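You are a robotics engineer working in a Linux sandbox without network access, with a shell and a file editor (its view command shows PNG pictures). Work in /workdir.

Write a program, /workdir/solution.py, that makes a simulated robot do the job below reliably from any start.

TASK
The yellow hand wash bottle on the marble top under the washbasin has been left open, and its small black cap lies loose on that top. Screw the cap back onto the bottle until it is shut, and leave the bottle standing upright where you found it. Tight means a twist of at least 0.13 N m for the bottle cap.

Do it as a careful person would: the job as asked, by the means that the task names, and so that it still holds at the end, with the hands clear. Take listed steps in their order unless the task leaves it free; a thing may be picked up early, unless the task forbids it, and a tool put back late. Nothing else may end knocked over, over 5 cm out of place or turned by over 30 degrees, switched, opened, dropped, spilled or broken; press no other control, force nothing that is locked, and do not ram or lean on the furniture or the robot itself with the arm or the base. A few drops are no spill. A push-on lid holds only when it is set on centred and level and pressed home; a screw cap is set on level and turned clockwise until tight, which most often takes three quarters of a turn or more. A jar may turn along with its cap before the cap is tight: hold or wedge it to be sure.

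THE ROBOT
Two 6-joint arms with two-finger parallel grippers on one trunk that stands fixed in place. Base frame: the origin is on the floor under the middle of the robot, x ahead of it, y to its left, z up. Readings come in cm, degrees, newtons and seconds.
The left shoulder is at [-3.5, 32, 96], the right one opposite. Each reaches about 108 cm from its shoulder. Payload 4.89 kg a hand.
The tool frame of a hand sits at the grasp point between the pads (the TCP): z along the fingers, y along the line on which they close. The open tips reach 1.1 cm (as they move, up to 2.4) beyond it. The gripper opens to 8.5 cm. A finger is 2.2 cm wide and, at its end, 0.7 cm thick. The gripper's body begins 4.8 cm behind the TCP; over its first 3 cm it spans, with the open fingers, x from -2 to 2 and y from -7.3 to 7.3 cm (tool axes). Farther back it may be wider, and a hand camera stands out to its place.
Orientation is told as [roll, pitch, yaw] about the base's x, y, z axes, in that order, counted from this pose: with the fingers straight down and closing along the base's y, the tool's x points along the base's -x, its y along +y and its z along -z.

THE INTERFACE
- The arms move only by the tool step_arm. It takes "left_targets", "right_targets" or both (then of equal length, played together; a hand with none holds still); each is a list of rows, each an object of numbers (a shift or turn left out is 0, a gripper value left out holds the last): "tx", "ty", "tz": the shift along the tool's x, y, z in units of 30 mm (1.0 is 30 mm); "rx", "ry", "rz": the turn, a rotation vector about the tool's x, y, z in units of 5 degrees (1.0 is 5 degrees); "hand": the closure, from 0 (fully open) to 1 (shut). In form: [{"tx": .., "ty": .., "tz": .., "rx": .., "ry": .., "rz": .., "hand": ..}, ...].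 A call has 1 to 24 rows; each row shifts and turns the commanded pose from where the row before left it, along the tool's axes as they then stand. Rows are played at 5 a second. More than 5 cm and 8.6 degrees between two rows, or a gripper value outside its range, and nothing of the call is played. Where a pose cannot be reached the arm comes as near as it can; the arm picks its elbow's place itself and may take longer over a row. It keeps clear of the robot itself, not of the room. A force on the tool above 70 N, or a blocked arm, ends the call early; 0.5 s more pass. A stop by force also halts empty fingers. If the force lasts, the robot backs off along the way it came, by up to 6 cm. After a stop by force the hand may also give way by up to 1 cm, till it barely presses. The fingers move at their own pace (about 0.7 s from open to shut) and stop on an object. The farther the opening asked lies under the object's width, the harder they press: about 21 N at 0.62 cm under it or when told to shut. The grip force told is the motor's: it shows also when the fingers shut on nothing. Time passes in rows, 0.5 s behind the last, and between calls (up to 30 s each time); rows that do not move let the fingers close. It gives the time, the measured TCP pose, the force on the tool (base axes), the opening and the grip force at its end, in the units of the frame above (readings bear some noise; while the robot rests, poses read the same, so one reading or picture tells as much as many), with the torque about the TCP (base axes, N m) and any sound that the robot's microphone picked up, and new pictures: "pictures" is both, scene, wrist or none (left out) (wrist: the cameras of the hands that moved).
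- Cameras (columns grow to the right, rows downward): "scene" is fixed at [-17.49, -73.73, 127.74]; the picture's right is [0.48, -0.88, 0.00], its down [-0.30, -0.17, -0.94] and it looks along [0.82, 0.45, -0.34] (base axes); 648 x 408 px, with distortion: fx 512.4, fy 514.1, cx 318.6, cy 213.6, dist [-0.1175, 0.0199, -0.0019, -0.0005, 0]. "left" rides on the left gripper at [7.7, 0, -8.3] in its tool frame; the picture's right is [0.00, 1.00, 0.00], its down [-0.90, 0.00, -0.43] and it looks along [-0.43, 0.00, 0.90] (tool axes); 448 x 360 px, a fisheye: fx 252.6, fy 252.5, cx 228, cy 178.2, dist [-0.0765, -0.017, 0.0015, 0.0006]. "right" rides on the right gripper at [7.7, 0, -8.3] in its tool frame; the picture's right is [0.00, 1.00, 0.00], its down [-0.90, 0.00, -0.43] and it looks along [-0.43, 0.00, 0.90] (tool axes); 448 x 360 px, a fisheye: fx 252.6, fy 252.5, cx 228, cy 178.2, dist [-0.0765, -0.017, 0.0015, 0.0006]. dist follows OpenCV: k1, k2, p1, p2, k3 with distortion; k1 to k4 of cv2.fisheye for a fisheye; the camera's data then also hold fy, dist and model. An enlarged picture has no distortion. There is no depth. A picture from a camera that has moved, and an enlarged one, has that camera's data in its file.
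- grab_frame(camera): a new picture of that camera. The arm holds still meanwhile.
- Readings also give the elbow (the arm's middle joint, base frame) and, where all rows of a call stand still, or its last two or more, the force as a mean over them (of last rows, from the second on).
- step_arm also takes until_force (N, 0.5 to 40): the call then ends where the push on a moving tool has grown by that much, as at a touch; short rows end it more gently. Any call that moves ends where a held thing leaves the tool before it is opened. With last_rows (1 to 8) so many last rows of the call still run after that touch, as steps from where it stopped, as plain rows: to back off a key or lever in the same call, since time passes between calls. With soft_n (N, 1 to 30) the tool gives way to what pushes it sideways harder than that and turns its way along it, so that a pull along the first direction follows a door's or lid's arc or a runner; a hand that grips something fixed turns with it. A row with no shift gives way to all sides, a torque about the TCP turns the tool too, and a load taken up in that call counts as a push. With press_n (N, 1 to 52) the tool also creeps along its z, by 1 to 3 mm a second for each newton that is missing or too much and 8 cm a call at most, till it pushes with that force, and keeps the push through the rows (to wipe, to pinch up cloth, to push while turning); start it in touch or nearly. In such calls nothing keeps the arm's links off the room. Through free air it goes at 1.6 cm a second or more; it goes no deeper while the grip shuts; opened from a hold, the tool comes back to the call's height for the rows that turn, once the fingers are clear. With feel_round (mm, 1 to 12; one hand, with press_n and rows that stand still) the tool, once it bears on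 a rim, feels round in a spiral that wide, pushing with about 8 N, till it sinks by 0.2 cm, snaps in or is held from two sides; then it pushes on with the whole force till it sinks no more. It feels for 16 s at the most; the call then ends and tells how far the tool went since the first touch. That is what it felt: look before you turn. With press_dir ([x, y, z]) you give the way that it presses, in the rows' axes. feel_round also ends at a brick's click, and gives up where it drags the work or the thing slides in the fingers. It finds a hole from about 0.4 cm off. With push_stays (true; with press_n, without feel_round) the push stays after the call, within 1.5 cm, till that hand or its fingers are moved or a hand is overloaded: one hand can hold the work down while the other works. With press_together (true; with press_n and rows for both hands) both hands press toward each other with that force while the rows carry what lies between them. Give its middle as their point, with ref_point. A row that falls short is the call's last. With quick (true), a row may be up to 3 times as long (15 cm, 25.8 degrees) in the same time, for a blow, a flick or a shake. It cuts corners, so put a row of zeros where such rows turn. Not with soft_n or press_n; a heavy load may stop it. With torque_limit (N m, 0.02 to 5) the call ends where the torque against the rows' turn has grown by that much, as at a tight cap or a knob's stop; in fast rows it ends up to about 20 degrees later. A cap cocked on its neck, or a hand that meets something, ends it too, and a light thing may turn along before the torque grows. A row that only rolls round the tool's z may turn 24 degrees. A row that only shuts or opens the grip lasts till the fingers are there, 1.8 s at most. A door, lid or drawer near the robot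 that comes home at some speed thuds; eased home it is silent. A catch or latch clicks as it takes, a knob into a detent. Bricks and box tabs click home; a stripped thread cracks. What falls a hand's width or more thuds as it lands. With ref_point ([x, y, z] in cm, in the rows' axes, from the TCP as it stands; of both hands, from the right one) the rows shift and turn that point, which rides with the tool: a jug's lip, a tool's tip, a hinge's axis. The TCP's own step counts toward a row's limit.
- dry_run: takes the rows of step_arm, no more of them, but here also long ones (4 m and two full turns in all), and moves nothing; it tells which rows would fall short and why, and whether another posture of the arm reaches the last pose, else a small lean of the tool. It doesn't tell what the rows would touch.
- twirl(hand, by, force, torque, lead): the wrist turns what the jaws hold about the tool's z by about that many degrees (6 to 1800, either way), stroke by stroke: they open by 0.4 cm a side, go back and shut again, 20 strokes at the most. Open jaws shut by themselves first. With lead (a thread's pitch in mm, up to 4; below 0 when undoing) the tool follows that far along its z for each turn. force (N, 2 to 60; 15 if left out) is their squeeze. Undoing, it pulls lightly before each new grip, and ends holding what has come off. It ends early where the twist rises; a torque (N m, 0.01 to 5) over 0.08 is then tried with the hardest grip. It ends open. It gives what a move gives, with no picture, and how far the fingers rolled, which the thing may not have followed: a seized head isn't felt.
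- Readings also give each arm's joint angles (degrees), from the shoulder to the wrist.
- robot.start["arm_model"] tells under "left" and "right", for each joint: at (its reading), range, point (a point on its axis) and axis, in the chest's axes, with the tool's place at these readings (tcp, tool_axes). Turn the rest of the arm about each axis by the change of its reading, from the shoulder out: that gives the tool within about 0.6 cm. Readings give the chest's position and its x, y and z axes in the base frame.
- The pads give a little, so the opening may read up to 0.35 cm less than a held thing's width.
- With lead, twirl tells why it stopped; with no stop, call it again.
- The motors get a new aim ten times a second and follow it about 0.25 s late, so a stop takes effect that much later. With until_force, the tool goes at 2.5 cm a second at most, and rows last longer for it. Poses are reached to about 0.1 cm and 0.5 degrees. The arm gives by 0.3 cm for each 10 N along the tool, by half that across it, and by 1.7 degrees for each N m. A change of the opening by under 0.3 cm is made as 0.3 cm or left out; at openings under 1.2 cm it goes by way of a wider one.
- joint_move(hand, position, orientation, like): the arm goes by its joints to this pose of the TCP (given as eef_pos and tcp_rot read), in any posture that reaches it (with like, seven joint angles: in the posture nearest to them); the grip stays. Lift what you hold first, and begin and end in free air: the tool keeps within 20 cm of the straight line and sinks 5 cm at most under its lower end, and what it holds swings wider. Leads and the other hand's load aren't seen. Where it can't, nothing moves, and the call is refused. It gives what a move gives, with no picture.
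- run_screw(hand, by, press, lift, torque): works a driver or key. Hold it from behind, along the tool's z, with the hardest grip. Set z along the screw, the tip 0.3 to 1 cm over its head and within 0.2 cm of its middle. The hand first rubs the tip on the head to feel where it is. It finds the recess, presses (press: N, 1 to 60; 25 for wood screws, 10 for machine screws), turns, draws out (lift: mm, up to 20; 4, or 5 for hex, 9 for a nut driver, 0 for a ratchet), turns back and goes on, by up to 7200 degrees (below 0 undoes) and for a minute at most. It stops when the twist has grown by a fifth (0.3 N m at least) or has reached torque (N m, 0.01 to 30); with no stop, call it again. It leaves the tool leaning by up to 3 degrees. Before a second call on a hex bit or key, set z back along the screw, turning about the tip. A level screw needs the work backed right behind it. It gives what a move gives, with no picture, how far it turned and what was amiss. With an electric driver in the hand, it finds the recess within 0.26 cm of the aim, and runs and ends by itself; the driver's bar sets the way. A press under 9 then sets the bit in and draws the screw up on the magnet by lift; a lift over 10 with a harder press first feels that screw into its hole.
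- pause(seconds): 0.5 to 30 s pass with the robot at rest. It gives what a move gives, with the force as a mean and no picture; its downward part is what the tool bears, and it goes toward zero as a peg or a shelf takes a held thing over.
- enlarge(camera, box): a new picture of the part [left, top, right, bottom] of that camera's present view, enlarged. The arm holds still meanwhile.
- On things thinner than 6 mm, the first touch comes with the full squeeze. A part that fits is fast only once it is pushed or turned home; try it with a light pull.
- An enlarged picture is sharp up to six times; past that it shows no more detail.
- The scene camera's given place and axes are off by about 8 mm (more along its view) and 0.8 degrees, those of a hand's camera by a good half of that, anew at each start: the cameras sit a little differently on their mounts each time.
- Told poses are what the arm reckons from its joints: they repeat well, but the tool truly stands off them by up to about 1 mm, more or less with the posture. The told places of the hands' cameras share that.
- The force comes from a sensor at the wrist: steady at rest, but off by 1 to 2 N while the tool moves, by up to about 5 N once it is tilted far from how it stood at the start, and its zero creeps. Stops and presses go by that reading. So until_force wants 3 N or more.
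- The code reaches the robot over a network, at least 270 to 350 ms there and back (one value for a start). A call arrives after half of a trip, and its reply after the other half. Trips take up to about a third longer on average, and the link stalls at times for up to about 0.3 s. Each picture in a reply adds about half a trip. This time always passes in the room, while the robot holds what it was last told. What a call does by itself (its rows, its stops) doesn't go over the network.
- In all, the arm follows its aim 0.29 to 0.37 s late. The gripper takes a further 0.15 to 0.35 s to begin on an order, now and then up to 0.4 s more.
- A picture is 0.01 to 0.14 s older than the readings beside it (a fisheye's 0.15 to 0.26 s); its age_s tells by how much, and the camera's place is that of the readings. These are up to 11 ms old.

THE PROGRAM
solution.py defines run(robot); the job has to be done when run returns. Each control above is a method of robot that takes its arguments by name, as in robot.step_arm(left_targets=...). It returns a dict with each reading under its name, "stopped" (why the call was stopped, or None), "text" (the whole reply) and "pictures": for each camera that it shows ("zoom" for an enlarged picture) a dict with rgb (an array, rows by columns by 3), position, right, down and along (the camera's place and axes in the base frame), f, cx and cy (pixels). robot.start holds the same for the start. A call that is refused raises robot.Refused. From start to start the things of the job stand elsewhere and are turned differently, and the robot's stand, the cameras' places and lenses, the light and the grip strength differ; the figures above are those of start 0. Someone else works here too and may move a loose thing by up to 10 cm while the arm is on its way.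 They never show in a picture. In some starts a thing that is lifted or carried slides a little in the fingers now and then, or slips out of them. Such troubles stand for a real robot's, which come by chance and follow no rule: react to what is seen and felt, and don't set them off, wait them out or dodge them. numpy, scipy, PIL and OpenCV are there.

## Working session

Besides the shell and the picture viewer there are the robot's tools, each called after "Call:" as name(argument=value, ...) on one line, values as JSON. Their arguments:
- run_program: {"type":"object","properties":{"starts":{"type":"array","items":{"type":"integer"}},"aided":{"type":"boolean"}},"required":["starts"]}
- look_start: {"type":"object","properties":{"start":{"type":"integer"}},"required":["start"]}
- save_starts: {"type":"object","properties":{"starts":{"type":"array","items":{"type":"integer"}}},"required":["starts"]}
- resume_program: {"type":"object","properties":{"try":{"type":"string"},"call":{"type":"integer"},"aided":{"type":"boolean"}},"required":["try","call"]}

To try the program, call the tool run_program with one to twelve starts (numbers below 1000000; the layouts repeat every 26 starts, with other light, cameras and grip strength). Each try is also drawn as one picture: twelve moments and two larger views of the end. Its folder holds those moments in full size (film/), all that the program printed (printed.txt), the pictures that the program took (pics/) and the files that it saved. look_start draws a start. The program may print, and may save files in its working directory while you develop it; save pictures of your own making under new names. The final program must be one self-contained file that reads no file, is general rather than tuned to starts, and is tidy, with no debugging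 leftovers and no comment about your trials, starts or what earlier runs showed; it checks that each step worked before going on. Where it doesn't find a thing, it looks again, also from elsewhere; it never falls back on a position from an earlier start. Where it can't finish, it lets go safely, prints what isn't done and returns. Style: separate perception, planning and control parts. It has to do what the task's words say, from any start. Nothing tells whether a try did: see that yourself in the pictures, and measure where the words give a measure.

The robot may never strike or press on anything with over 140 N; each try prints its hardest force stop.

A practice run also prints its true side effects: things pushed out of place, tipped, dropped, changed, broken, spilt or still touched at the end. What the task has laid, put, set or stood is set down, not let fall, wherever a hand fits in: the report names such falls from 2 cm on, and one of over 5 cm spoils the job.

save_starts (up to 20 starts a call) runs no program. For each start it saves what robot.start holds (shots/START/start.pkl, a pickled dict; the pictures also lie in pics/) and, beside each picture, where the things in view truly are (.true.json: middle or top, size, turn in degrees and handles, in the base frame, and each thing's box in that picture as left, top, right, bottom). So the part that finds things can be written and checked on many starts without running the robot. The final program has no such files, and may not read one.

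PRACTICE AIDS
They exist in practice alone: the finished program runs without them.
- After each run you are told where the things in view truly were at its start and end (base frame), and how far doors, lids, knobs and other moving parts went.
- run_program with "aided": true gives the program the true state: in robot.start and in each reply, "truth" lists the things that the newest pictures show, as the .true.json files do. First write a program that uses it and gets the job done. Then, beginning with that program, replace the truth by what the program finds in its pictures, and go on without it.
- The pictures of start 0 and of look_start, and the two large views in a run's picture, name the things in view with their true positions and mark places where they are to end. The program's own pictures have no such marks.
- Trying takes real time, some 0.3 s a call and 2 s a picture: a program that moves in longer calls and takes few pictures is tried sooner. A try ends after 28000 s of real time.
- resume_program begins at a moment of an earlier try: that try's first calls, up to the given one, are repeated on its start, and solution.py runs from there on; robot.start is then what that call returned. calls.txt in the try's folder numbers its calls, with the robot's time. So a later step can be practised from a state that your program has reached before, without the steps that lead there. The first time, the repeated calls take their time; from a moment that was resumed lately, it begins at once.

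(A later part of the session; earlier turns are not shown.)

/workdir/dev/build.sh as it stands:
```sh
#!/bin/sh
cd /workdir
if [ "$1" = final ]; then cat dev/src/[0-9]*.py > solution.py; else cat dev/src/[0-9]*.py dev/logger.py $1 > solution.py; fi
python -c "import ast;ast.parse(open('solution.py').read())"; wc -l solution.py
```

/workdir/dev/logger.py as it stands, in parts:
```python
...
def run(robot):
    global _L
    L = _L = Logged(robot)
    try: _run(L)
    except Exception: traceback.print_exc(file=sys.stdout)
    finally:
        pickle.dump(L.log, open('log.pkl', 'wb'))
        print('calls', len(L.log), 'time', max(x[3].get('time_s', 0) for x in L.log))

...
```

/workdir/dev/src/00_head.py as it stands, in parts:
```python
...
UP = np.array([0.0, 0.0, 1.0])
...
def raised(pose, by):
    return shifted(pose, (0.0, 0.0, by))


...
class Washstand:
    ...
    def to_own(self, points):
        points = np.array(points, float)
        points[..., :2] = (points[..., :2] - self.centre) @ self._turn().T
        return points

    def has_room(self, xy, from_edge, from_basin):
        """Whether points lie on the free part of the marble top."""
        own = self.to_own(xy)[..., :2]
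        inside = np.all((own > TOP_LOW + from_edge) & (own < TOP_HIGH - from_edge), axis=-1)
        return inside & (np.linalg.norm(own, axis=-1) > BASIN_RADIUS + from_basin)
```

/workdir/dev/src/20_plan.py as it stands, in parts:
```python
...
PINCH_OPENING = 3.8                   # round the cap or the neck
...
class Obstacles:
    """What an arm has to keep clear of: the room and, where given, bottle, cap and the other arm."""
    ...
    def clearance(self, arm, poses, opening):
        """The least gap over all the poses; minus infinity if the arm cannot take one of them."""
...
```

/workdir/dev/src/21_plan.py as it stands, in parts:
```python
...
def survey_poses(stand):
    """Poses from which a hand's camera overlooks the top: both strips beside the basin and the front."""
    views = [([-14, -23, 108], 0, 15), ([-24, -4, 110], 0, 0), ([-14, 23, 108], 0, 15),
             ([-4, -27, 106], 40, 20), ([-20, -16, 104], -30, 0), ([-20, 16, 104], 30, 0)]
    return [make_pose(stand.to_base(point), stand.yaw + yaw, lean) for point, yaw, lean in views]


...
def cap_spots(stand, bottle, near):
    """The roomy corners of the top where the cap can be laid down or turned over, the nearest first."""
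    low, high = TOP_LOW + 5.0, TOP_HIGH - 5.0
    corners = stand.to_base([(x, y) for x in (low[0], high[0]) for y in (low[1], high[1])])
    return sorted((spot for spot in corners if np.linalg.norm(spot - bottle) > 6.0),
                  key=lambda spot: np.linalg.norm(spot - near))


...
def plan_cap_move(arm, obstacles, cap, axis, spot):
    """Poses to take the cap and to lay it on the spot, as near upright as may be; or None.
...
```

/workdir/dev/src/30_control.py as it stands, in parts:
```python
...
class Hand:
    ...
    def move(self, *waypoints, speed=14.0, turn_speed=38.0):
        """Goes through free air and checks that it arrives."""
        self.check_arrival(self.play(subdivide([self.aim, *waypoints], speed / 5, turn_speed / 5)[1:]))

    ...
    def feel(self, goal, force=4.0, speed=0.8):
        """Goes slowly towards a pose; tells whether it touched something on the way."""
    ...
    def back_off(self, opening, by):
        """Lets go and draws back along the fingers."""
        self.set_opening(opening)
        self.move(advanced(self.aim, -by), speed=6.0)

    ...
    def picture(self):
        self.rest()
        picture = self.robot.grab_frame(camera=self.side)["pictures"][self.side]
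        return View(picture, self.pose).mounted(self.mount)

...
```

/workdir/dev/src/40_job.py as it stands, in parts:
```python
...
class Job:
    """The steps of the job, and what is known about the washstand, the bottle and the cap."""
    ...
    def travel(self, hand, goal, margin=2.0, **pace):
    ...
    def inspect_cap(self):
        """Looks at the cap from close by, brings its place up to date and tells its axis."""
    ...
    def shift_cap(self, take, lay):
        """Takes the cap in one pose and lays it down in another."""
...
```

View /workdir/dev/a.png

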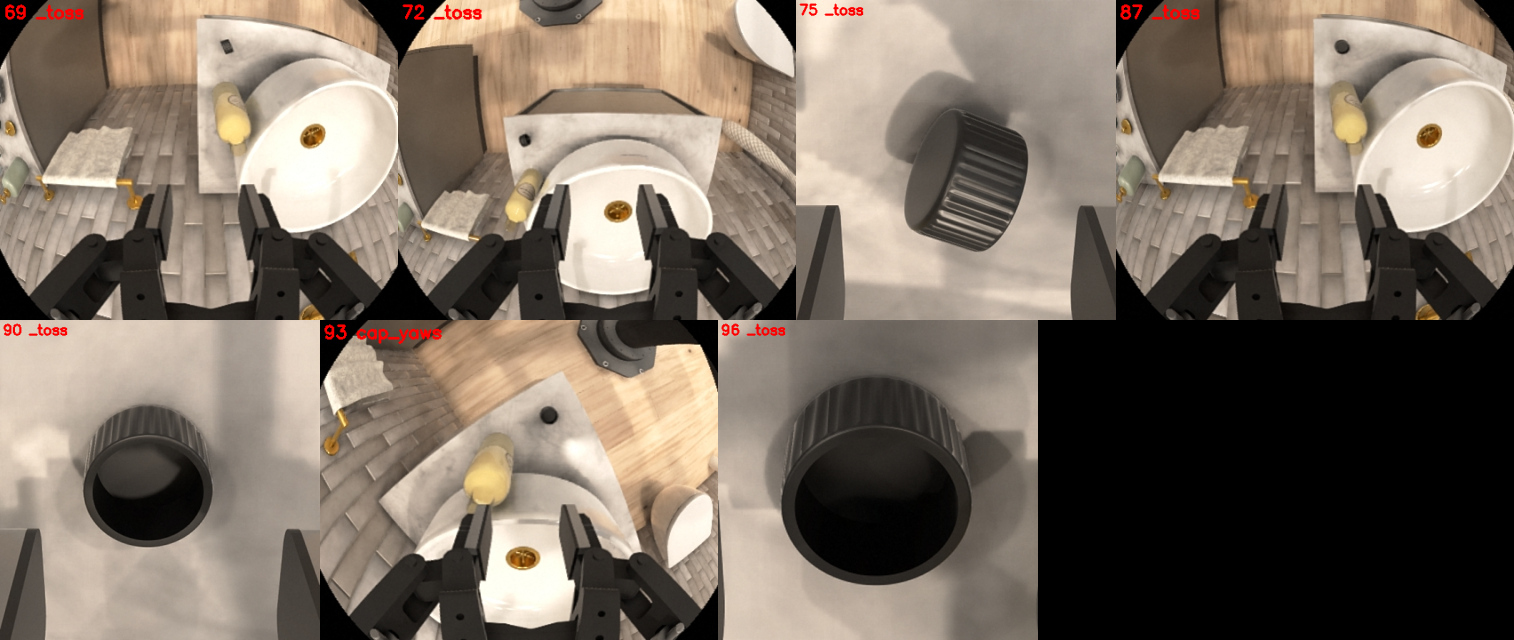

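```bash
cd /workdir; cat > dev/tossdata.py <<'E'

# ---- development only: turn the cap about and photograph it
def _toss(job):
    h = job.capper; rng = np.random.default_rng(int(abs(job.robot.start['pictures']['left']['rgb'].astype(int).sum())))
    ob = Obstacles(job.stand, job.bottle); here = h.aim[:2].copy()
    h.feel(raised(h.aim, -2.5)); h.back_off(PINCH_OPENING, 3.0); job.cap = here
    job.inspect_cap(); axis = -UP
    for turn in range(5):
        for _ in range(60):
            spot = cap_spots(job.stand, job.bottle, here)[0] + rng.uniform(-7, 7, 2)
            if not job.stand.has_room(spot, 2.0, 1.6) or np.linalg.norm(spot - job.bottle) < 5: continue
            if move := plan_cap_move(h.model, ob, job.cap, axis, spot): break
        print('TOSS to', job.stand.to_own(spot).round(1))
        job.shift_cap(*move[:2]); job.cap = spot
        for pose in survey_poses(job.stand)[:1]:
            if ob.clearance(h.model, pose[None], 3.8) > 1.5: job.travel(h, pose); h.picture()
        axis = job.inspect_cap()
        axis = -UP if axis[2] > 0.5 else axis if axis @ move[2] > 0 else -axis
    raise RuntimeError('done')
Job.set_cap_on = _toss
E
sed -i "s/_wrap(_G, 'plan_cap_move'.*/_wrap(Job, 'shift_cap', lambda r, j, a, b: ('lean', np.hypot(*a[3:5]).round(), np.hypot(*b[3:5]).round(), 'yaw', (b[5] - a[5]).round()))/" dev/logger.py
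sed -i "s/    except Exception: traceback.print_exc(file=sys.stdout)/    except RuntimeError as e: print(e)\n    except Exception: traceback.print_exc(file=sys.stdout)/" dev/logger.py
sh dev/build.sh dev/tossdata.py
```

```text
1807 solution.py
```

Call:
run_program(starts=[53,54,58,38,26,34], aided=true)

```text
start 53: the program ran to its end; ended at 292 s after 139 calls; force stops 0; side effects: none; picture: runs/023_start53/film.png
truly, at the start (base frame, cm): hand wash bottle middle [76.3, 4.5, 85.0], turned 117.0 degrees; tap lever middle [91.0, 32.3, 107.1], turned to 0.0 degrees (shut 0.0, open 48.0); temperature knob middle [92.0, 32.3, 112.2], turned to 0.0 degrees (shut -45.0, open 45.0)
truly, at the end (base frame, cm): hand wash bottle middle [76.3, 4.5, 85.0], turned 117.0 degrees; bottle cap middle [60.6, 9.5, 77.3], turned 63.0 degrees; bar of soap middle [58.0, -57.0, 79.0], turned -90.0 degrees; soap dish middle [58.0, -57.0, 77.8], turned -90.0 degrees; vanity drawer middle [66.8, 23.9, 44.6], slid to 0.0 (shut 0.0, open 30.0); basin plug middle [71.0, -53.0, 78.1], turned 0.0 degrees
truly, parts that move: tap lever turns from 0 (shut) to 48 (open) degrees: 0 at the start, 0 to 0 on the way, 0 at the end; temperature knob turns from -45 (shut) to 45 (open) degrees: 0 at the start, 0 to 0 on the way, 0 at the end; vanity drawer slides from 0 (shut) to 300 (open) mm: 0 at the start, 0 to 0 on the way, 0 at the end
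  0 plan_work left [  1.5 -19.8] [  1.5 -19.8] [  1.5 -19.8]
      TRUTH 1 7.3 tle [76.3, 4.5, 85.0] 117.0 0
      TRUTH 3 13.4 cap [60.0, 5.0, 77.3] 0.0 0
  15 fit_mount cap [59.89  5.01] mount [-0.28  0.05  0.15 -0.34 -0.06  0.05] 0.008
  31 fit_mount cap [59.89  5.01] mount [-0.28  0.41  0.16  0.35 -0.06  0.25] 0.013
  45 measure_bottle [76.236  4.51 ] [76.3  4.5]
  57 measure_held_cap [0.08 0.01 2.75] z -15.30
  63 examine_cap (array([59.92 ,  4.969]), array([0., 0., 1.])) true [60.   5.  77.3  0. ]
TOSS to [-13.  -19.1]
      INHAND 68 148.2 cap [-0.35 -0.03  2.44  9.  ] ['travel', 'lower_cap']
      TRUTH 71 153.8 cap [61.8, 5.2, 77.8] 9.0 90
  72 shift_cap lean 45.0 45.0 yaw -44.0
  78 examine_cap (array([61.706,  5.214]), array([-0.174,  0.985,  0.   ])) true [61.8  5.2 77.8 90. ]
TOSS to [-12.5 -17. ]
      INHAND 83 180.5 cap [ 0.31 -0.06  1.84 15.  ] ['travel', 'lower_cap']
      TRUTH 86 186.1 cap [62.8, 6.9, 77.3] 60.0 180
  87 shift_cap lean 0.0 60.0 yaw 0.0
  93 examine_cap (array([62.66 ,  6.821]), array([0., 0., 1.])) true [ 62.8   6.9  77.3 180. ]
TOSS to [ -9.5 -18.2]
  102 shift_cap lean 30.0 30.0 yaw 0.0
  108 examine_cap (array([65.547,  6.15 ]), array([0., 0., 1.])) true [ 65.7   6.2  77.3 180. ]
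TOSS to [ -9.5 -19.7]
      TRUTH 116 246.6 cap [65.6, 4.7, 77.3] 60.0 180
  117 shift_cap lean 30.0 30.0 yaw -1.0
  123 examine_cap (array([65.491,  4.645]), array([0., 0., 1.])) true [ 65.6   4.7  77.3 180. ]
TOSS to [-14.6 -14.8]
  132 shift_cap lean 30.0 30.0 yaw 3.0
  138 examine_cap (array([60.496,  9.468]), array([0., 0., 1.])) true [ 60.6   9.5  77.3 180. ]
done
calls 140 time 291.5

start 54: the program ran to its end; ended at 361 s after 167 calls; force stops 0; side effects: none; picture: runs/023_start54/film.png
truly, at the start (base frame, cm): hand wash bottle middle [86.9, -1.2, 85.0], turned 45.0 degrees; bottle cap middle [70.0, 0.0, 77.3], turned 0.0 degrees; tap lever middle [101.0, 27.3, 107.1], turned to 0.0 degrees (shut 0.0, open 48.0); temperature knob middle [102.0, 27.3, 112.2], turned to 0.0 degrees (shut -45.0, open 45.0); bar of soap middle [68.0, -62.0, 79.0], turned -90.0 degrees
truly, at the end (base frame, cm): hand wash bottle middle [79.9, -1.7, 85.0], turned 44.0 degrees; bottle cap middle [71.0, -2.0, 77.3], turned 140.0 degrees
truly, parts that move: tap lever turns from 0 (shut) to 48 (open) degrees: 0 at the start, 0 to 0 on the way, 0 at the end; temperature knob turns from -45 (shut) to 45 (open) degrees: 0 at the start, 0 to 0 on the way, 0 at the end; vanity drawer slides from 0 (shut) to 300 (open) mm: 0 at the start, 0 to 0 on the way, 0 at the end
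  0 plan_work left [  1.5 -20.3] [ -3.  -20.9] [ -3.  -20.9]
      TRUTH 1 7.3 tle [86.9, -1.2, 85.0] 45.0 0
      TRUTH 1 7.3 cap [70.0, 0.0, 77.3] 0.0 0
  15 fit_mount cap [70.05  0.04] mount [-0.23 -0.03  0.75  0.01 -0.17 -0.02] 0.008
      INHAND 28 66.8 tle [1.73 0.39 9.75 0.3 ] ['haul', 'carry_bottle']
      TRUTH 30 70.1 tle [81.0, -1.5, 85.0] 44.0 0
  47 plan_work left [ -5.3 -20.9] [ -5.3 -20.9] [ -5.3 -20.9]
  59 fit_mount cap [70.05  0.03] mount [-0.45  0.13  0.8   0.07  0.24  0.98] 0.012
  71 measure_bottle [79.904 -1.652] [79.9 -1.7]
  83 measure_held_cap [ 0.02 -0.03  2.63] z -15.24
  89 examine_cap (array([70.009,  0.055]), array([0., 0., 1.])) true [70.   0.  77.3  0. ]
TOSS to [-18.2 -13.1]
  98 shift_cap lean 15.0 15.0 yaw 4.0
  104 examine_cap (array([67.046,  6.262]), array([0., 0., 1.])) true [67.   6.2 77.3  0. ]
TOSS to [-14.8 -15.5]
  113 shift_cap lean 15.0 15.0 yaw -1.0
  119 examine_cap (array([70.354,  3.785]), array([0., 0., 1.])) true [70.4  3.8 77.3  0. ]
TOSS to [-12.  -16.9]
  129 shift_cap lean 30.0 30.0 yaw -0.0
  136 examine_cap (array([73.249,  2.458]), array([0., 0., 1.])) true [73.2  2.5 77.3  0. ]
TOSS to [-18.8 -17.2]
      INHAND 141 305.1 cap [ 0.64 -0.07  2.39  9.2 ] ['travel', 'lower_cap']
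      TRUTH 144 310.9 cap [66.6, 2.5, 77.8] -142.0 90
  145 shift_cap lean 60.0 30.0 yaw -62.0
  151 examine_cap (array([66.633,  2.592]), array([-0.643,  0.766,  0.   ])) true [66.6  2.5 77.8 90. ]
TOSS to [-14.1 -21. ]
      INHAND 156 340.9 cap [-0.33  0.03  2.48 17.8 ] ['travel', 'lower_cap']
      TRUTH 159 346.2 cap [71.0, -2.0, 77.3] 140.0 180
  160 shift_cap lean 60.0 30.0 yaw -34.0
  166 examine_cap (array([71.079, -1.888]), array([0., 0., 1.])) true [ 71.   -2.   77.3 180. ]
done
calls 168 time 360.9

start 58: the program ran to its end; ended at 299 s after 137 calls; force stops 0; side effects: none; picture: runs/023_start58/film.png
truly, at the start (base frame, cm): hand wash bottle middle [45.8, -52.7, 85.0], turned -120.0 degrees; bottle cap middle [38.9, -45.9, 77.3], turned -45.0 degrees; tap lever middle [80.1, -48.5, 107.1], turned to 0.0 degrees (shut 0.0, open 48.0); temperature knob middle [80.8, -49.2, 112.2], turned to 0.0 degrees (shut -45.0, open 45.0)
truly, at the end (base frame, cm): hand wash bottle middle [45.8, -52.7, 85.0], turned -120.0 degrees; bottle cap middle [37.5, -46.9, 77.3], turned -31.0 degrees
truly, parts that move: tap lever turns from 0 (shut) to 48 (open) degrees: 0 at the start, 0 to 0 on the way, 0 at the end; temperature knob turns from -45 (shut) to 45 (open) degrees: 0 at the start, 0 to 0 on the way, 0 at the end; vanity drawer slides from 0 (shut) to 300 (open) mm: 0 at the start, 0 to 0 on the way, 0 at the end
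  0 plan_work right [ -9.1 -18. ] [ -7.5 -20.1] [-12.7 -20.9]
      TRUTH 1 10.4 tle [45.8, -52.7, 85.0] -120.0 0
      TRUTH 1 10.4 cap [38.9, -45.9, 77.3] -45.0 0
  5 glance ['cap', 'bottle'] [ 45.803 -53.504] [ 38.917 -47.023]
  14 fit_mount cap [ 38.85 -45.99] mount [-0.03 -0.23 -0.11 -2.26 -0.08  0.08] 0.01
  17 plan_work right [ -5.6 -19.2] [ -5.6 -19.2] [-11.3 -20.2]
  29 fit_mount cap [ 38.83 -45.98] mount [ 0.03  0.48 -0.35 -0.63 -0.05 -0.53] 0.015
  41 measure_bottle [ 45.673 -52.689] [ 45.8 -52.7]
  53 measure_held_cap [-0.04 -0.06  2.56] z -15.31
  59 examine_cap (array([ 38.782, -46.078]), array([0., 0., 1.])) true [ 38.9 -46.1  77.3   0. ]
TOSS to [-18.5 -11.6]
  68 shift_cap lean 15.0 15.0 yaw 0.0
  74 examine_cap (array([ 41.715, -38.262]), array([0., 0., 1.])) true [ 41.8 -38.3  77.3   0. ]
TOSS to [-17.1 -16.1]
      INHAND 79 169.1 cap [-0.03 -0.    2.52  9.1 ] ['travel', 'lower_cap']
      TRUTH 83 177.0 cap [39.3, -42.0, 77.8] -39.0 90
  84 shift_cap lean 30.0 60.0 yaw -53.0
  90 examine_cap (array([ 39.294, -41.982]), array([0.643, 0.766, 0.   ])) true [ 39.3 -42.   77.8  90. ]
TOSS to [-11.2 -21.3]
      INHAND 95 205.9 cap [ 0.2  -0.01  1.76 15.  ] ['travel', 'lower_cap']
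      TRUTH 98 211.9 cap [40.2, -50.5, 77.3] 5.0 180
  99 shift_cap lean 0.0 60.0 yaw -11.0
  105 examine_cap (array([ 40.053, -50.548]), array([0., 0., 1.])) true [ 40.2 -50.5  77.3 180. ]
TOSS to [-17.9 -21. ]
      INHAND 111 245.0 cap [-0.46 -0.01  2.47  8.9 ] ['travel', 'lower_cap']
      TRUTH 114 250.2 cap [35.3, -45.1, 77.8] -17.0 90
  115 shift_cap lean 60.0 30.0 yaw 19.0
  121 examine_cap (array([ 35.265, -45.093]), array([0.342, 0.94 , 0.   ])) true [ 35.3 -45.1  77.8  90. ]
TOSS to [-15.5 -20.9]
      INHAND 126 279.9 cap [ 0.45 -0.03  2.6   0.2 ] ['travel', 'lower_cap']
      TRUTH 129 285.1 cap [37.5, -46.9, 77.3] -31.0 0
  130 shift_cap lean 45.0 45.0 yaw 16.0
  136 examine_cap (array([ 37.38 , -46.917]), array([0., 0., 1.])) true [ 37.5 -46.9  77.3   0. ]
done
calls 138 time 299.3

start 38: the program ran to its end; ended at 296 s after 138 calls; force stops 0; side effects: none; picture: runs/023_start38/film.png
truly, at the start (base frame, cm): hand wash bottle middle [70.8, 24.4, 85.0], turned -94.0 degrees; tap lever middle [86.0, 52.3, 107.1], turned to 0.0 degrees (shut 0.0, open 48.0); soap pump middle [78.8, -37.0, 91.9], slid to -0.0 (shut 0.0, open 1.3); basin plug middle [66.0, -33.0, 78.1], turned 0.0 degrees; bar of soap middle [53.0, -37.0, 79.0], turned -90.0 degrees; soap dish middle [53.0, -37.0, 77.8], turned -90.0 degrees; bottle cap middle [55.0, 25.0, 77.3], turned 0.0 degrees
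truly, at the end (base frame, cm): 
truly, parts that move: tap lever turns from 0 (shut) to 48 (open) degrees: 0 at the start, 0 to 0 on the way, 0 at the end; soap pump slides from 0 (shut) to 13 (open) mm: -0 at the start, -0 to -0 on the way, -0 at the end; vanity drawer slides from 0 (shut) to 300 (open) mm: 0 at the start, 0 to 0 on the way, 0 at the end
  0 plan_work left [ -0.4 -20.8] [ -0.4 -20.8] [ -0.4 -20.8]
      TRUTH 1 7.2 tle [70.8, 24.4, 85.0] -94.0 0
      TRUTH 1 7.2 cap [55.0, 25.0, 77.3] 0.0 0
  5 glance ['cap', 'bottle'] [71.003 25.572] [55.152 25.55 ]
  15 fit_mount cap [55.03 25.06] mount [ 0.41 -0.29 -0.35  0.09  0.15  0.03] 0.003
  30 fit_mount cap [55.04 25.06] mount [ 0.45 -0.49 -0.46 -0.04  0.13 -0.96] 0.015
  42 measure_bottle [70.837 24.461] [70.8 24.4]
  54 measure_held_cap [-0.1   0.06  2.59] z -15.26
  60 examine_cap (array([55.048, 25.082]), array([0., 0., 1.])) true [55.  25.  77.3  0. ]
TOSS to [-15.2 -12.9]
  69 shift_cap lean 30.0 30.0 yaw -7.0
  75 examine_cap (array([55.196, 31.679]), array([0., 0., 1.])) true [55.2 31.7 77.3  0. ]
TOSS to [-15.3 -19.6]
      INHAND 80 166.4 cap [ 0.26 -0.03  2.47  9.  ] ['travel', 'lower_cap']
  84 shift_cap lean 45.0 45.0 yaw -53.0
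  90 examine_cap (array([55.342, 25.252]), array([-0.866,  0.5  ,  0.   ])) true [55.4 25.2 77.8 90. ]
TOSS to [-14.  -20.6]
      INHAND 95 200.4 cap [ 0.18  0.06  2.63 17.6 ] ['travel', 'lower_cap']
  99 shift_cap lean 60.0 30.0 yaw -5.0
  106 examine_cap (array([56.425, 23.925]), array([0., 0., 1.])) true [ 56.4  23.9  77.4 176. ]
TOSS to [-13.1 -19.7]
      INHAND 109 231.6 cap [ 0.05  0.02  2.46 18.  ] ['shift_cap', 'g']
      INHAND 111 237.0 cap [-0.01  0.08  2.43  9.  ] ['travel', 'lower_cap']
  115 shift_cap lean 30.0 60.0 yaw 1.0
  122 examine_cap (array([57.382, 24.99 ]), array([-0.866,  0.5  ,  0.   ])) true [57.4 25.  77.8 90. ]
TOSS to [-16.7 -13.7]
      INHAND 127 275.4 cap [-0.59 -0.    2.39 17.6 ] ['travel', 'lower_cap']
  131 shift_cap lean 45.0 45.0 yaw -42.0
  137 examine_cap (array([53.756, 30.81 ]), array([0., 0., 1.])) true [ 53.7  30.7  77.4 176. ]
done
calls 139 time 295.3

start 26: the program ran to its end; ended at 328 s after 153 calls; force stops 0; side effects: none; picture: runs/023_start26/film.png
truly, at the start (base frame, cm): hand wash bottle middle [62.2, -62.4, 85.0], turned -111.0 degrees; bottle cap middle [42.4, -42.4, 77.3], turned -45.0 degrees; temperature knob middle [84.3, -45.7, 112.2], turned to 0.0 degrees (shut -45.0, open 45.0)
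truly, at the end (base frame, cm): hand wash bottle middle [55.0, -57.3, 85.0], turned -111.0 degrees; bottle cap middle [45.3, -45.7, 77.3], turned -81.0 degrees; hand towel middle [36.5, -87.4, 69.5], its own corners [[28.2, -96.6, 56.5], [46.3, -80.2, 57.1], [44.0, -78.7, 58.4], [26.8, -95.1, 59.1]], 7% lying open
truly, parts that move: temperature knob turns from -45 (shut) to 45 (open) degrees: 0 at the start, 0 to 0 on the way, 0 at the end; tap lever turns from 0 (shut) to 48 (open) degrees: 0 at the start, 0 to 0 on the way, 0 at the end; vanity drawer slides from 0 (shut) to 300 (open) mm: 0 at the start, 0 to 0 on the way, 0 at the end
  0 plan_work right [ 13.  -19.8] [  3.  -20.9] [ -9.  -20.9]
      TRUTH 1 9.5 tle [62.2, -62.4, 85.0] -111.0 0
      TRUTH 1 9.5 cap [42.4, -42.4, 77.3] -45.0 0
  15 fit_mount cap [ 42.34 -42.39] mount [ 0.11  0.47  0.02  0.17 -0.08 -0.12] 0.01
  35 plan_work right [  3.9 -21. ] [  3.9 -21. ] [-10.5 -20.9]
  47 fit_mount cap [ 42.34 -42.38] mount [ 0.02  0.22 -0.08 -0.38  0.15 -0.03] 0.013
  59 measure_bottle [ 54.851 -57.245] [ 55.  -57.3]
  71 measure_held_cap [0.07 0.02 2.53] z -15.30
  77 examine_cap (array([ 42.294, -42.391]), array([0., 0., 1.])) true [ 42.4 -42.4  77.3   0. ]
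TOSS to [-16.  -13.8]
  86 shift_cap lean 15.0 15.0 yaw -7.0
  92 examine_cap (array([ 45.647, -38.163]), array([0., 0., 1.])) true [ 45.9 -38.2  77.3   0. ]
TOSS to [-15.1 -21.4]
      INHAND 97 208.2 cap [0.23 0.04 2.49 9.  ] ['travel', 'lower_cap']
      INHAND 98 210.4 cap [0.17 0.08 2.61 8.5 ] ['lower_cap', 'shift_cap']
      TRUTH 100 214.0 cap [41.1, -44.3, 77.8] 18.0 90
  101 shift_cap lean 45.0 45.0 yaw -12.0
  107 examine_cap (array([ 40.996, -44.304]), array([-0.342,  0.94 ,  0.   ])) true [ 41.1 -44.3  77.8  90. ]
TOSS to [-15.2 -20.9]
      INHAND 112 241.4 cap [-0.48  0.08  2.28 17.9 ] ['travel', 'lower_cap']
  116 shift_cap lean 45.0 45.0 yaw -0.0
  122 examine_cap (array([ 41.325, -43.961]), array([0., 0., 1.])) true [ 41.4 -44.   77.3 180. ]
TOSS to [-14.6 -18.5]
      INHAND 125 269.9 cap [-0.17  0.07  2.55 18.  ] ['shift_cap', 'g']
      INHAND 127 275.5 cap [-0.16  0.01  2.47  9.  ] ['travel', 'lower_cap']
      TRUTH 130 280.9 cap [43.1, -42.6, 77.8] -173.0 90
  131 shift_cap lean 45.0 45.0 yaw 4.0
  137 examine_cap (array([ 42.997, -42.565]), array([-0.174,  0.985,  0.   ])) true [ 43.1 -42.6  77.8  90. ]
TOSS to [-11.1 -19.3]
      INHAND 142 309.0 cap [0.31 0.03 2.54 0.2 ] ['travel', 'lower_cap']
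      TRUTH 145 314.4 cap [45.3, -45.7, 77.3] -81.0 0
  146 shift_cap lean 45.0 45.0 yaw 25.0
  152 examine_cap (array([ 45.153, -45.683]), array([0., 0., 1.])) true [ 45.3 -45.7  77.3   0. ]
done
calls 154 time 327.6

start 34: the program ran to its end; ended at 306 s after 138 calls; force stops 0; side effects: none; picture: runs/023_start34/film.png
truly, at the start (base frame, cm): hand wash bottle middle [79.1, -1.3, 85.0], turned 36.0 degrees; bottle cap middle [65.0, 0.0, 77.3], turned 0.0 degrees
truly, at the end (base frame, cm): hand wash bottle middle [79.1, -1.3, 85.0], turned 36.0 degrees; bottle cap middle [65.0, 0.5, 77.8], turned 4.0 degrees; bar of soap middle [63.0, -62.0, 79.0], turned -90.0 degrees; soap dish middle [63.0, -62.0, 77.8], turned -90.0 degrees
truly, parts that move: tap lever turns from 0 (shut) to 48 (open) degrees: 0 at the start, 0 to 0 on the way, 0 at the end; temperature knob turns from -45 (shut) to 45 (open) degrees: 0 at the start, 0 to 0 on the way, 0 at the end; vanity drawer slides from 0 (shut) to 300 (open) mm: 0 at the start, 0 to 0 on the way, 0 at the end
  0 plan_work left [  1.9 -19.4] [  1.9 -19.4] [  1.9 -19.4]
      TRUTH 1 7.3 tle [79.1, -1.3, 85.0] 36.0 0
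      TRUTH 3 13.8 cap [65.0, 0.0, 77.3] 0.0 0
  15 fit_mount cap [65.06  0.02] mount [-0.01  0.19  0.58 -0.09 -0.05  0.03] 0.005
  30 fit_mount cap [65.06  0.02] mount [-0.06  0.21  0.53 -0.08  0.06  0.1 ] 0.007
  44 measure_bottle [79.166 -1.283] [79.1 -1.3]
  56 measure_held_cap [0.02 0.01 2.74] z -15.29
  62 examine_cap (array([65.106,  0.012]), array([0., 0., 1.])) true [65.   0.  77.3  0. ]
TOSS to [-12.8 -18.6]
  71 shift_cap lean 15.0 15.0 yaw 1.0
  77 examine_cap (array([67.599,  0.835]), array([0., 0., 1.])) true [67.6  0.9 77.3  0. ]
TOSS to [-10.  -21.6]
      INHAND 82 184.7 cap [-0.2  -0.04  2.51  9.  ] ['travel', 'lower_cap']
  86 shift_cap lean 45.0 45.0 yaw 89.0
  92 examine_cap (array([70.541, -2.261]), array([0.985, 0.174, 0.   ])) true [70.4 -2.3 77.8 90. ]
TOSS to [-13.7 -17.2]
      INHAND 97 216.2 cap [ 0.36 -0.03  1.74 15.  ] ['travel', 'lower_cap']
      TRUTH 100 222.1 cap [66.1, 1.8, 77.3] 104.0 180
  101 shift_cap lean 0.0 60.0 yaw -3.0
  107 examine_cap (array([66.221,  1.817]), array([0., 0., 1.])) true [ 66.1   1.8  77.3 180. ]
TOSS to [-16.1 -17.4]
      INHAND 112 251.5 cap [ 0.34 -0.04  2.39  9.  ] ['travel', 'lower_cap']
      TRUTH 115 257.1 cap [64.5, 2.0, 77.8] 7.0 90
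  116 shift_cap lean 45.0 45.0 yaw -60.0
  122 examine_cap (array([64.66 ,  2.127]), array([-0.174,  0.985,  0.   ])) true [64.5  2.  77.8 90. ]
TOSS to [-15.3 -18.9]
      TRUTH 130 290.9 cap [65.0, 0.5, 77.8] 4.0 90
  131 shift_cap lean 15.0 15.0 yaw -4.0
  137 examine_cap (array([65.067,  0.583]), array([-0.174,  0.985,  0.   ])) true [65.   0.5 77.8 90. ]
done
calls 139 time 305.7
```

```bash
cd /workdir; wc -l dev/src/*; cat dev/src/00_head* dev/src/10_see*
```

```text
  181 dev/src/00_head.py
  217 dev/src/10_see.py
  240 dev/src/11_see.py
  164 dev/src/20_plan.py
  300 dev/src/21_plan.py
  136 dev/src/30_control.py
  482 dev/src/40_job.py
 1720 total
"""Screw the loose black cap back onto the yellow hand wash bottle.

One hand (the capper) picks the cap up and screws it on from above, the other (the holder)
grips the bottle's body against the twist. Where the bottle stands too close to the wall or
too far away for that, it is carried along the marble top and put back afterwards.

Units are cm, degrees, N and N m. A pose is [x, y, z, lean_x, lean_y, yaw] in the base frame:
the fingers point down, are turned by yaw and are then tilted by the rotation vector lean.
"""
import copy
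from dataclasses import dataclass

import cv2
import numpy as np
from scipy import ndimage
from scipy.optimize import least_squares
from scipy.signal import fftconvolve
from scipy.spatial.transform import Rotation

# ======================================================================================
# Sizes of things
# ======================================================================================

CAP_RADIUS = 1.205
CAP_HEIGHT = 1.43
CAP_DROP = 0.83           # how far the cap sinks over the neck before its thread bears
THREAD_PITCH = 0.3
BOTTLE_RADIUS = 2.4
LIQUID_RADIUS = 2.3       # inside the clear wall
BOTTLE_HEIGHT = 16.8
BODY_HEIGHT = 12.7        # of the straight part below the shoulder
NECK_RADIUS = 1.0

# The washstand, in its own frame: origin under the middle of the basin, x towards the wall.
TOP_Z = 76.6
TOP_LOW = np.array([-21.0, -23.9])
TOP_HIGH = np.array([19.3, 22.8])
BASIN_RADIUS = 17.6
RIM_Z = 91.0
DRAIN_Z = 79.2
FIXTURES = {
    "cabinet": ([-22, -24, 0], [20, 23, TOP_Z]),
    "wall": ([19.3, -200, 0], [40, 200, 250]),
    "ledge": ([17, -200, 122], [40, 200, 128]),
    "mirror": ([9.5, -26, 127.5], [40, 26, 200]),
    "spout": ([1.5, -3, 104], [40, 1, 114]),
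    "tap lever": ([12, -4, 104], [40, 11, 115]),
    "towel rail": ([9, -73, 50], [40, -38, 82]),
    "side cabinet": ([-50, -140, 0], [40, -70, 103]),
    "plant": ([-8, 32, 0], [40, 90, 135]),
}

# The robot.
ROBOT_BEAM = ([-12, -53, 60], [15, 53, 81])
FULL_OPENING = 8.5
FINGER_WIDTH = 2.2
FINGERS_DOWN = np.diag([-1.0, 1.0, -1.0])
UP = np.array([0.0, 0.0, 1.0])
NECK_TOP_Z = TOP_Z + BOTTLE_HEIGHT


class Setback(Exception):
    """A step did not work out; the job may go on after a fresh look."""


class Impasse(Setback):
    """A step did not work out, and trying it again would not help."""


# ======================================================================================
# Geometry
# ======================================================================================

def unit(v):
    return v / np.linalg.norm(v, axis=-1, keepdims=True)


def heading_vector(degrees):
    angle = np.radians(degrees)
    return np.stack([np.cos(angle), np.sin(angle)], axis=-1)


def heading_of(v):
    return np.degrees(np.arctan2(v[..., 1], v[..., 0]))


def wrap(degrees):
    return (degrees + 180.0) % 360.0 - 180.0


def at_height(xy, z):
    xy = np.asarray(xy, float)
    return np.concatenate([xy[..., :2], np.broadcast_to(z, xy.shape[:-1])[..., None]], axis=-1)


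def make_pose(point, yaw, lean=0.0, towards=None, ahead=0.0):
    """The pose that has `point` on the tool's axis, `ahead` of the TCP, leaning `towards` a heading."""
    dx, dy = heading_vector(yaw if towards is None else towards)
    return advanced(np.array([*point, lean * dy, -lean * dx, yaw], float), -ahead)


def tool_axes(poses):
    poses = np.asarray(poses, float)
    lean = Rotation.from_rotvec(at_height(poses[..., 3:5], 0.0), degrees=True)
    yaw = Rotation.from_rotvec(poses[..., 5:6] * [0.0, 0.0, 1.0], degrees=True)
    return (lean * yaw).as_matrix() @ FINGERS_DOWN


def pose_from_axes(point, axes, near_yaw):
    swing = np.cross([0.0, 0.0, -1.0], axes[:, 2])
    sine = np.linalg.norm(swing)
    lean = swing * np.degrees(np.arctan2(sine, -axes[2, 2])) / max(sine, 1e-9)
    level = Rotation.from_rotvec(-lean, degrees=True).as_matrix() @ axes
    return np.array([*point, *lean[:2], near_yaw + wrap(heading_of(-level[:, 0]) - near_yaw)])


def shifted(pose, shift=(0.0, 0.0, 0.0), turn=0.0):
    return pose + np.array([*shift, 0.0, 0.0, turn])


def raised(pose, by):
    return shifted(pose, (0.0, 0.0, by))


def advanced(pose, by):
    return shifted(pose, tool_axes(pose)[:, 2] * by)


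def subdivide(waypoints, step, turn):
    """Poses along the waypoints, at most `step` and `turn` apart, the first and last included."""
    poses = [np.asarray(waypoints[0], float)]
    for goal in waypoints[1:]:
        change = goal - poses[-1]
        angle = np.linalg.norm(change[3:5]) + abs(change[5])
        count = int(np.ceil(max(np.linalg.norm(change[:3]) / step, angle / turn, 1e-9)))
        poses.extend(np.linspace(poses[-1], goal, count + 1)[1:])
    return np.array(poses)


def tip_reach(opening):
    """How far the finger tips stand out beyond the TCP."""
    return 2.42 - 1.3 * (opening / FULL_OPENING) ** 2.7


def cap_extent(cosine):
    """How far the cap reaches from its middle in a direction with this cosine to its axis."""
    return CAP_HEIGHT / 2 * np.abs(cosine) + CAP_RADIUS * np.sqrt(np.maximum(1.0 - np.square(cosine), 0.0))


def resting_middle(xy, rise):
    """The middle of the cap on the top, where `rise` is the upward part of its axis."""
    return at_height(xy, TOP_Z + cap_extent(rise))


@dataclass
class Washstand:
    """Where the washstand is in the base frame."""
    centre: np.ndarray
    yaw: float

    def _turn(self):
        c, s = heading_vector(self.yaw)
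        return np.array([[c, s], [-s, c]])

    def to_base(self, points):
        points = np.array(points, float)
        points[..., :2] = points[..., :2] @ self._turn() + self.centre
        return points

    def to_own(self, points):
        points = np.array(points, float)
        points[..., :2] = (points[..., :2] - self.centre) @ self._turn().T
        return points

    def has_room(self, xy, from_edge, from_basin):
        """Whether points lie on the free part of the marble top."""
        own = self.to_own(xy)[..., :2]
        inside = np.all((own > TOP_LOW + from_edge) & (own < TOP_HIGH - from_edge), axis=-1)
        return inside & (np.linalg.norm(own, axis=-1) > BASIN_RADIUS + from_basin)


# ======================================================================================
# Perception
# ======================================================================================

class View:
    """A picture, the camera that took it and, for a hand's camera, the tool's pose at the time."""

    def __init__(self, picture, pose=np.zeros(6)):
        self.tcp, self.tool = pose[:3], tool_axes(pose)
        self.told_position = np.array(picture["position"], float)
        self.told_axes = np.column_stack([picture[name] for name in ("right", "down", "along")])
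        self.position, self.axes = self.told_position, self.told_axes
        self.focal = np.array([picture["f"], picture.get("fy", picture["f"])])
        self.centre = np.array([picture["cx"], picture["cy"]])
        self.fisheye = picture.get("model") == "fisheye"
        self.distortion = picture.get("dist")
        self.colour = np.log(cv2.GaussianBlur(picture["rgb"].astype(np.float32), (0, 0), 0.8) + 8.0)
        self.masked = np.zeros(self.colour.shape[:2], np.uint8)

    def mounted(self, mount):
        """The same view from a camera that is shifted and turned on its mount (tool axes)."""
        view = copy.copy(self)
        view.position = self.told_position + self.tool @ mount[:3]
        view.axes = Rotation.from_rotvec(self.tool @ mount[3:], degrees=True).as_matrix() @ self.told_axes
        return view

    def carried_to(self, pose):
        """The camera as it will stand with the tool at another pose, to foresee what it will take in."""
        view = copy.copy(self)
        motion = tool_axes(pose) @ self.tool.T
        view.position, view.axes = pose[:3] + motion @ (self.position - self.tcp), motion @ self.axes
        view.masked = np.zeros_like(self.masked)
        return view

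    def project(self, points):
        """Pixels of points in the base frame; NaN outside the lens's field."""
        local = (points - self.position) @ self.axes
        side = np.maximum(np.linalg.norm(local[..., :2], axis=-1, keepdims=True), 1e-9)
        angle = np.arctan2(side, local[..., 2:])
        angle[angle > (1.35 if self.fisheye else 1.0)] = np.nan
        if self.fisheye:
            plane = local[..., :2] / side * angle * np.polyval([*self.distortion[::-1], 1.0], angle ** 2)
        else:
            plane = local[..., :2] / side * np.tan(angle)
            if self.distortion is not None:
                k1, k2, p1, p2, k3 = self.distortion
                square = np.sum(plane ** 2, axis=-1, keepdims=True)
                plane = plane * (np.polyval([k3, k2, k1, 1.0], square) + 2 * (plane @ [p2, p1])[..., None]) \
                    + square * [p2, p1]
        return plane * self.focal + self.centre

    def mask_spheres(self, spheres):
        """Rules out the pixels that the robot's own parts may cover."""
        distances = np.linalg.norm(spheres[:, :3] - self.position, axis=1)
        for pixel, radius, distance in zip(self.project(spheres[:, :3]), spheres[:, 3] + 0.5, distances):
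            if np.isfinite(pixel).all() and distance > 1.5 * radius:
                size = self.focal[0] * np.arcsin(radius / distance)
                cv2.circle(self.masked, tuple(map(int, pixel)), int(1.1 * size), 1, -1)

    def colours_at(self, pixels):
        """Logarithms of red, green and blue at the pixels; NaN where the picture does not tell."""
        where = np.nan_to_num(pixels[..., ::-1], nan=-9.0).reshape(-1, 2).T
        values = np.stack([ndimage.map_coordinates(self.colour[..., band], where, order=1, cval=np.nan)
                           for band in range(3)], axis=-1)
        values[ndimage.map_coordinates(self.masked, where, order=0) > 0] = np.nan
        return values.reshape(*pixels.shape[:-1], 3)

    def colours_of(self, points, stand=None):
        """The colours seen towards points in the base frame; NaN also where the basin hides them."""
        values = self.colours_at(self.project(points))
        if stand is not None:
            values[behind_basin(stand, self.position, points)] = np.nan
        return values


def behind_post(eye, points, xy, radius, top):
    """Whether an upright cylinder that ends at the height `top` stands between the eye and the points."""
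    sight = eye - points
    below_top = np.clip((top - points[..., 2]) / np.maximum(sight[..., 2], 1e-6), 0.0, 1.0)
    offset, flat = xy - points[..., :2], sight[..., :2]
    nearest = np.clip(np.sum(offset * flat, axis=-1) / np.maximum(np.sum(flat ** 2, axis=-1), 1e-9), 0.0, below_top)
    return (np.linalg.norm(offset - nearest[..., None] * flat, axis=-1) < radius) & (below_top > 0)


def behind_basin(stand, eye, points):
    return behind_post(eye, points, stand.centre, BASIN_RADIUS + 0.2, RIM_Z)


def brightness(colours):
    return colours.mean(axis=-1)


def darkness(colours):
    return -brightness(colours)


def blueness(colours):
    return colours[..., 2]


def goldness(colours):
    return colours[..., 1] - colours[..., 2]


def known_mean(values, axis=-1, least=0.0):
    """The mean of the values that are known, or NaN where less than a share of them is."""
    known = np.isfinite(values)
    mean = np.where(known, values, 0.0).sum(axis=axis) / np.maximum(known.sum(axis=axis), 1)
    return np.where(known.mean(axis=axis) > least, mean, np.nan)


def ring(radius, count):
    return radius * heading_vector(np.arange(count) * 360.0 / count)


def grid_of(low, high, step):
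    return np.moveaxis(np.mgrid[low[0]:high[0]:step, low[1]:high[1]:step], 0, -1)


def find_edges(view, points, outward, reach, feature, least):
    """Looks across a predicted outline for where the feature falls most steeply on the way out.

    Returns the edge's pixels, its normals in the picture and which of the points have an edge.
    """
    pixels = view.project(points)
    tangent = unit(view.project(points + 0.01 * outward[1]) - pixels)
    normals = tangent[:, ::-1] * [1.0, -1.0]
    normals *= np.sign(np.sum(normals * (view.project(points + 0.01 * outward[0]) - pixels), axis=1))[:, None]
    steps = np.arange(-reach - 1.0, reach + 1.01, 0.5)
    profiles = feature(view.colours_at(pixels[:, None] + steps[:, None] * normals[:, None]))
    fall = np.nan_to_num(profiles[:, :-2] - profiles[:, 2:])
    peak = fall[:, 1:-1].argmax(axis=1) + 1
    before, at, after = (fall[np.arange(len(peak)), peak + shift] for shift in (-1, 0, 1))
    offsets = steps[peak + 1] + 0.25 * (after - before) / np.maximum(2 * at - before - after, 1e-9)
    found = (at > least) & (at >= np.maximum(before, after)) & np.isfinite(profiles).all(axis=1)
    return pixels + offsets[:, None] * normals, normals, found


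# ---------------------------------------- washstand

def washstand_outline(stand):
    """Points on the basin's rim and on the top's three free edges, with outward and along directions."""
    around = ring(1.0, 90)
    points, outward = [at_height(around * BASIN_RADIUS, RIM_Z)], [around]
    (front, right), (back, left) = TOP_LOW, TOP_HIGH
    for start, end, normal in (([front, right], [front, left], [-1, 0]), ([front, right], [back, right], [0, -1]),
                               ([front, left], [back, left], [0, 1])):
        points.append(at_height(np.linspace(start, end, 32)[1:-1], TOP_Z))
        outward.append(np.tile(normal, (30, 1)))
    points = np.vstack(points)
    outward = at_height(stand.to_base(np.vstack(outward)) - stand.centre, 0.0)
    return stand.to_base(points), np.array([outward, np.cross([0.0, 0.0, 1.0], outward)])


def basin_evidence(view, grid, step):
    """For each place of the grid, how much the view shows a round rim and a gold drain there."""
    along_x, along_y = np.gradient(brightness(view.colours_of(at_height(grid, RIM_Z))), step)
    slope = np.nan_to_num(along_x + 1j * along_y)
    kernel = grid_of([-BASIN_RADIUS - 2] * 2, [BASIN_RADIUS + 2] * 2, step)
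    kernel = (kernel - kernel.mean(axis=(0, 1))) @ [1, 1j] + 1e-9
    on_rim = np.exp(-0.5 * ((np.abs(kernel) - BASIN_RADIUS) / 0.6) ** 2)
    rim = fftconvolve(slope ** 2 / (np.abs(slope) ** 2 + 0.02 ** 2),
                      on_rim / on_rim.sum() * (np.abs(kernel) / kernel) ** 2, mode="same").real
    gold = goldness(view.colours_of(at_height(grid, DRAIN_Z)))
    spot = ndimage.gaussian_filter(np.nan_to_num(gold), 1.0 / step)
    surround = ring(5.0 / step, 12).round().astype(int)
    surround = np.max([np.roll(spot, shift, axis=(0, 1)) for shift in surround], axis=0)
    return rim + np.clip(spot - surround, 0.0, 0.3)


def top_evidence(views, stand):
    """How much brighter the top is than what lies beyond its edges, if it stands like this."""
    points, (outward, _) = washstand_outline(stand)
    on_top = points[:, 2] == TOP_Z
    inside, outside = points[on_top] - outward[on_top], points[on_top] + outward[on_top]
    contrasts = [blueness(view.colours_of(inside, stand) - view.colours_of(outside, stand)) for view in views]
    return np.nansum(np.clip(contrasts, -0.3, 0.3))


def fit_washstand(views, stand, reaches):
    """Fits the washstand to the edges in the views; also tells how many points bear it out."""
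    def misfits(guess, edges):
        points = washstand_outline(Washstand(guess[:2], guess[2]))[0]
        return np.concatenate([np.sum((view.project(points[found]) - pixels[found]) * normals[found], axis=1)
                               for view, (pixels, normals, found) in zip(views, edges)])

    support = 0
    for reach in reaches:
        points, directions = washstand_outline(stand)
        edges = [find_edges(view, points, directions, reach, blueness, 0.02) for view in views]
        for view, (_, _, found) in zip(views, edges):
            found &= ~behind_basin(stand, view.position, points)
        if sum(found.sum() for _, _, found in edges) < 20:
            return stand, 0
        start, leeway = np.array([*stand.centre, stand.yaw]), np.array([1.5, 1.5, 3.0])
        fit = least_squares(lambda guess: np.nan_to_num(misfits(guess, edges), nan=99.0), start,
                            bounds=(start - leeway, start + leeway), loss="cauchy", f_scale=reach / 3)
        stand, support = Washstand(fit.x[:2], fit.x[2]), np.count_nonzero(np.abs(fit.fun) < reach / 2)
    return stand, support


def find_washstand(views):
    """The washstand before the robot, or None."""
    step = 0.5
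    grid = grid_of([0.0, -120.0], [140.0, 120.0], step)
    evidence = sum(basin_evidence(view, grid, step) for view in views)
    peaks = np.argwhere(evidence == ndimage.maximum_filter(evidence, 25))
    candidates = []
    for peak in sorted(map(tuple, peaks), key=lambda peak: -evidence[peak])[:3]:
        stands = [Washstand(grid[peak], yaw) for yaw in heading_of(grid[peak]) + np.arange(-80.0, 80.0, 2.0)]
        stand = max(stands, key=lambda stand: top_evidence(views, stand))
        stand, support = fit_washstand(views, stand, (12.0, 8.0, 6.0))
        candidates.append((evidence[peak] + support / 200 + top_evidence(views, stand) / 40, stand))
    merit, stand = max(candidates, key=lambda candidate: candidate[0])
    return stand if merit > 2.2 else None
```

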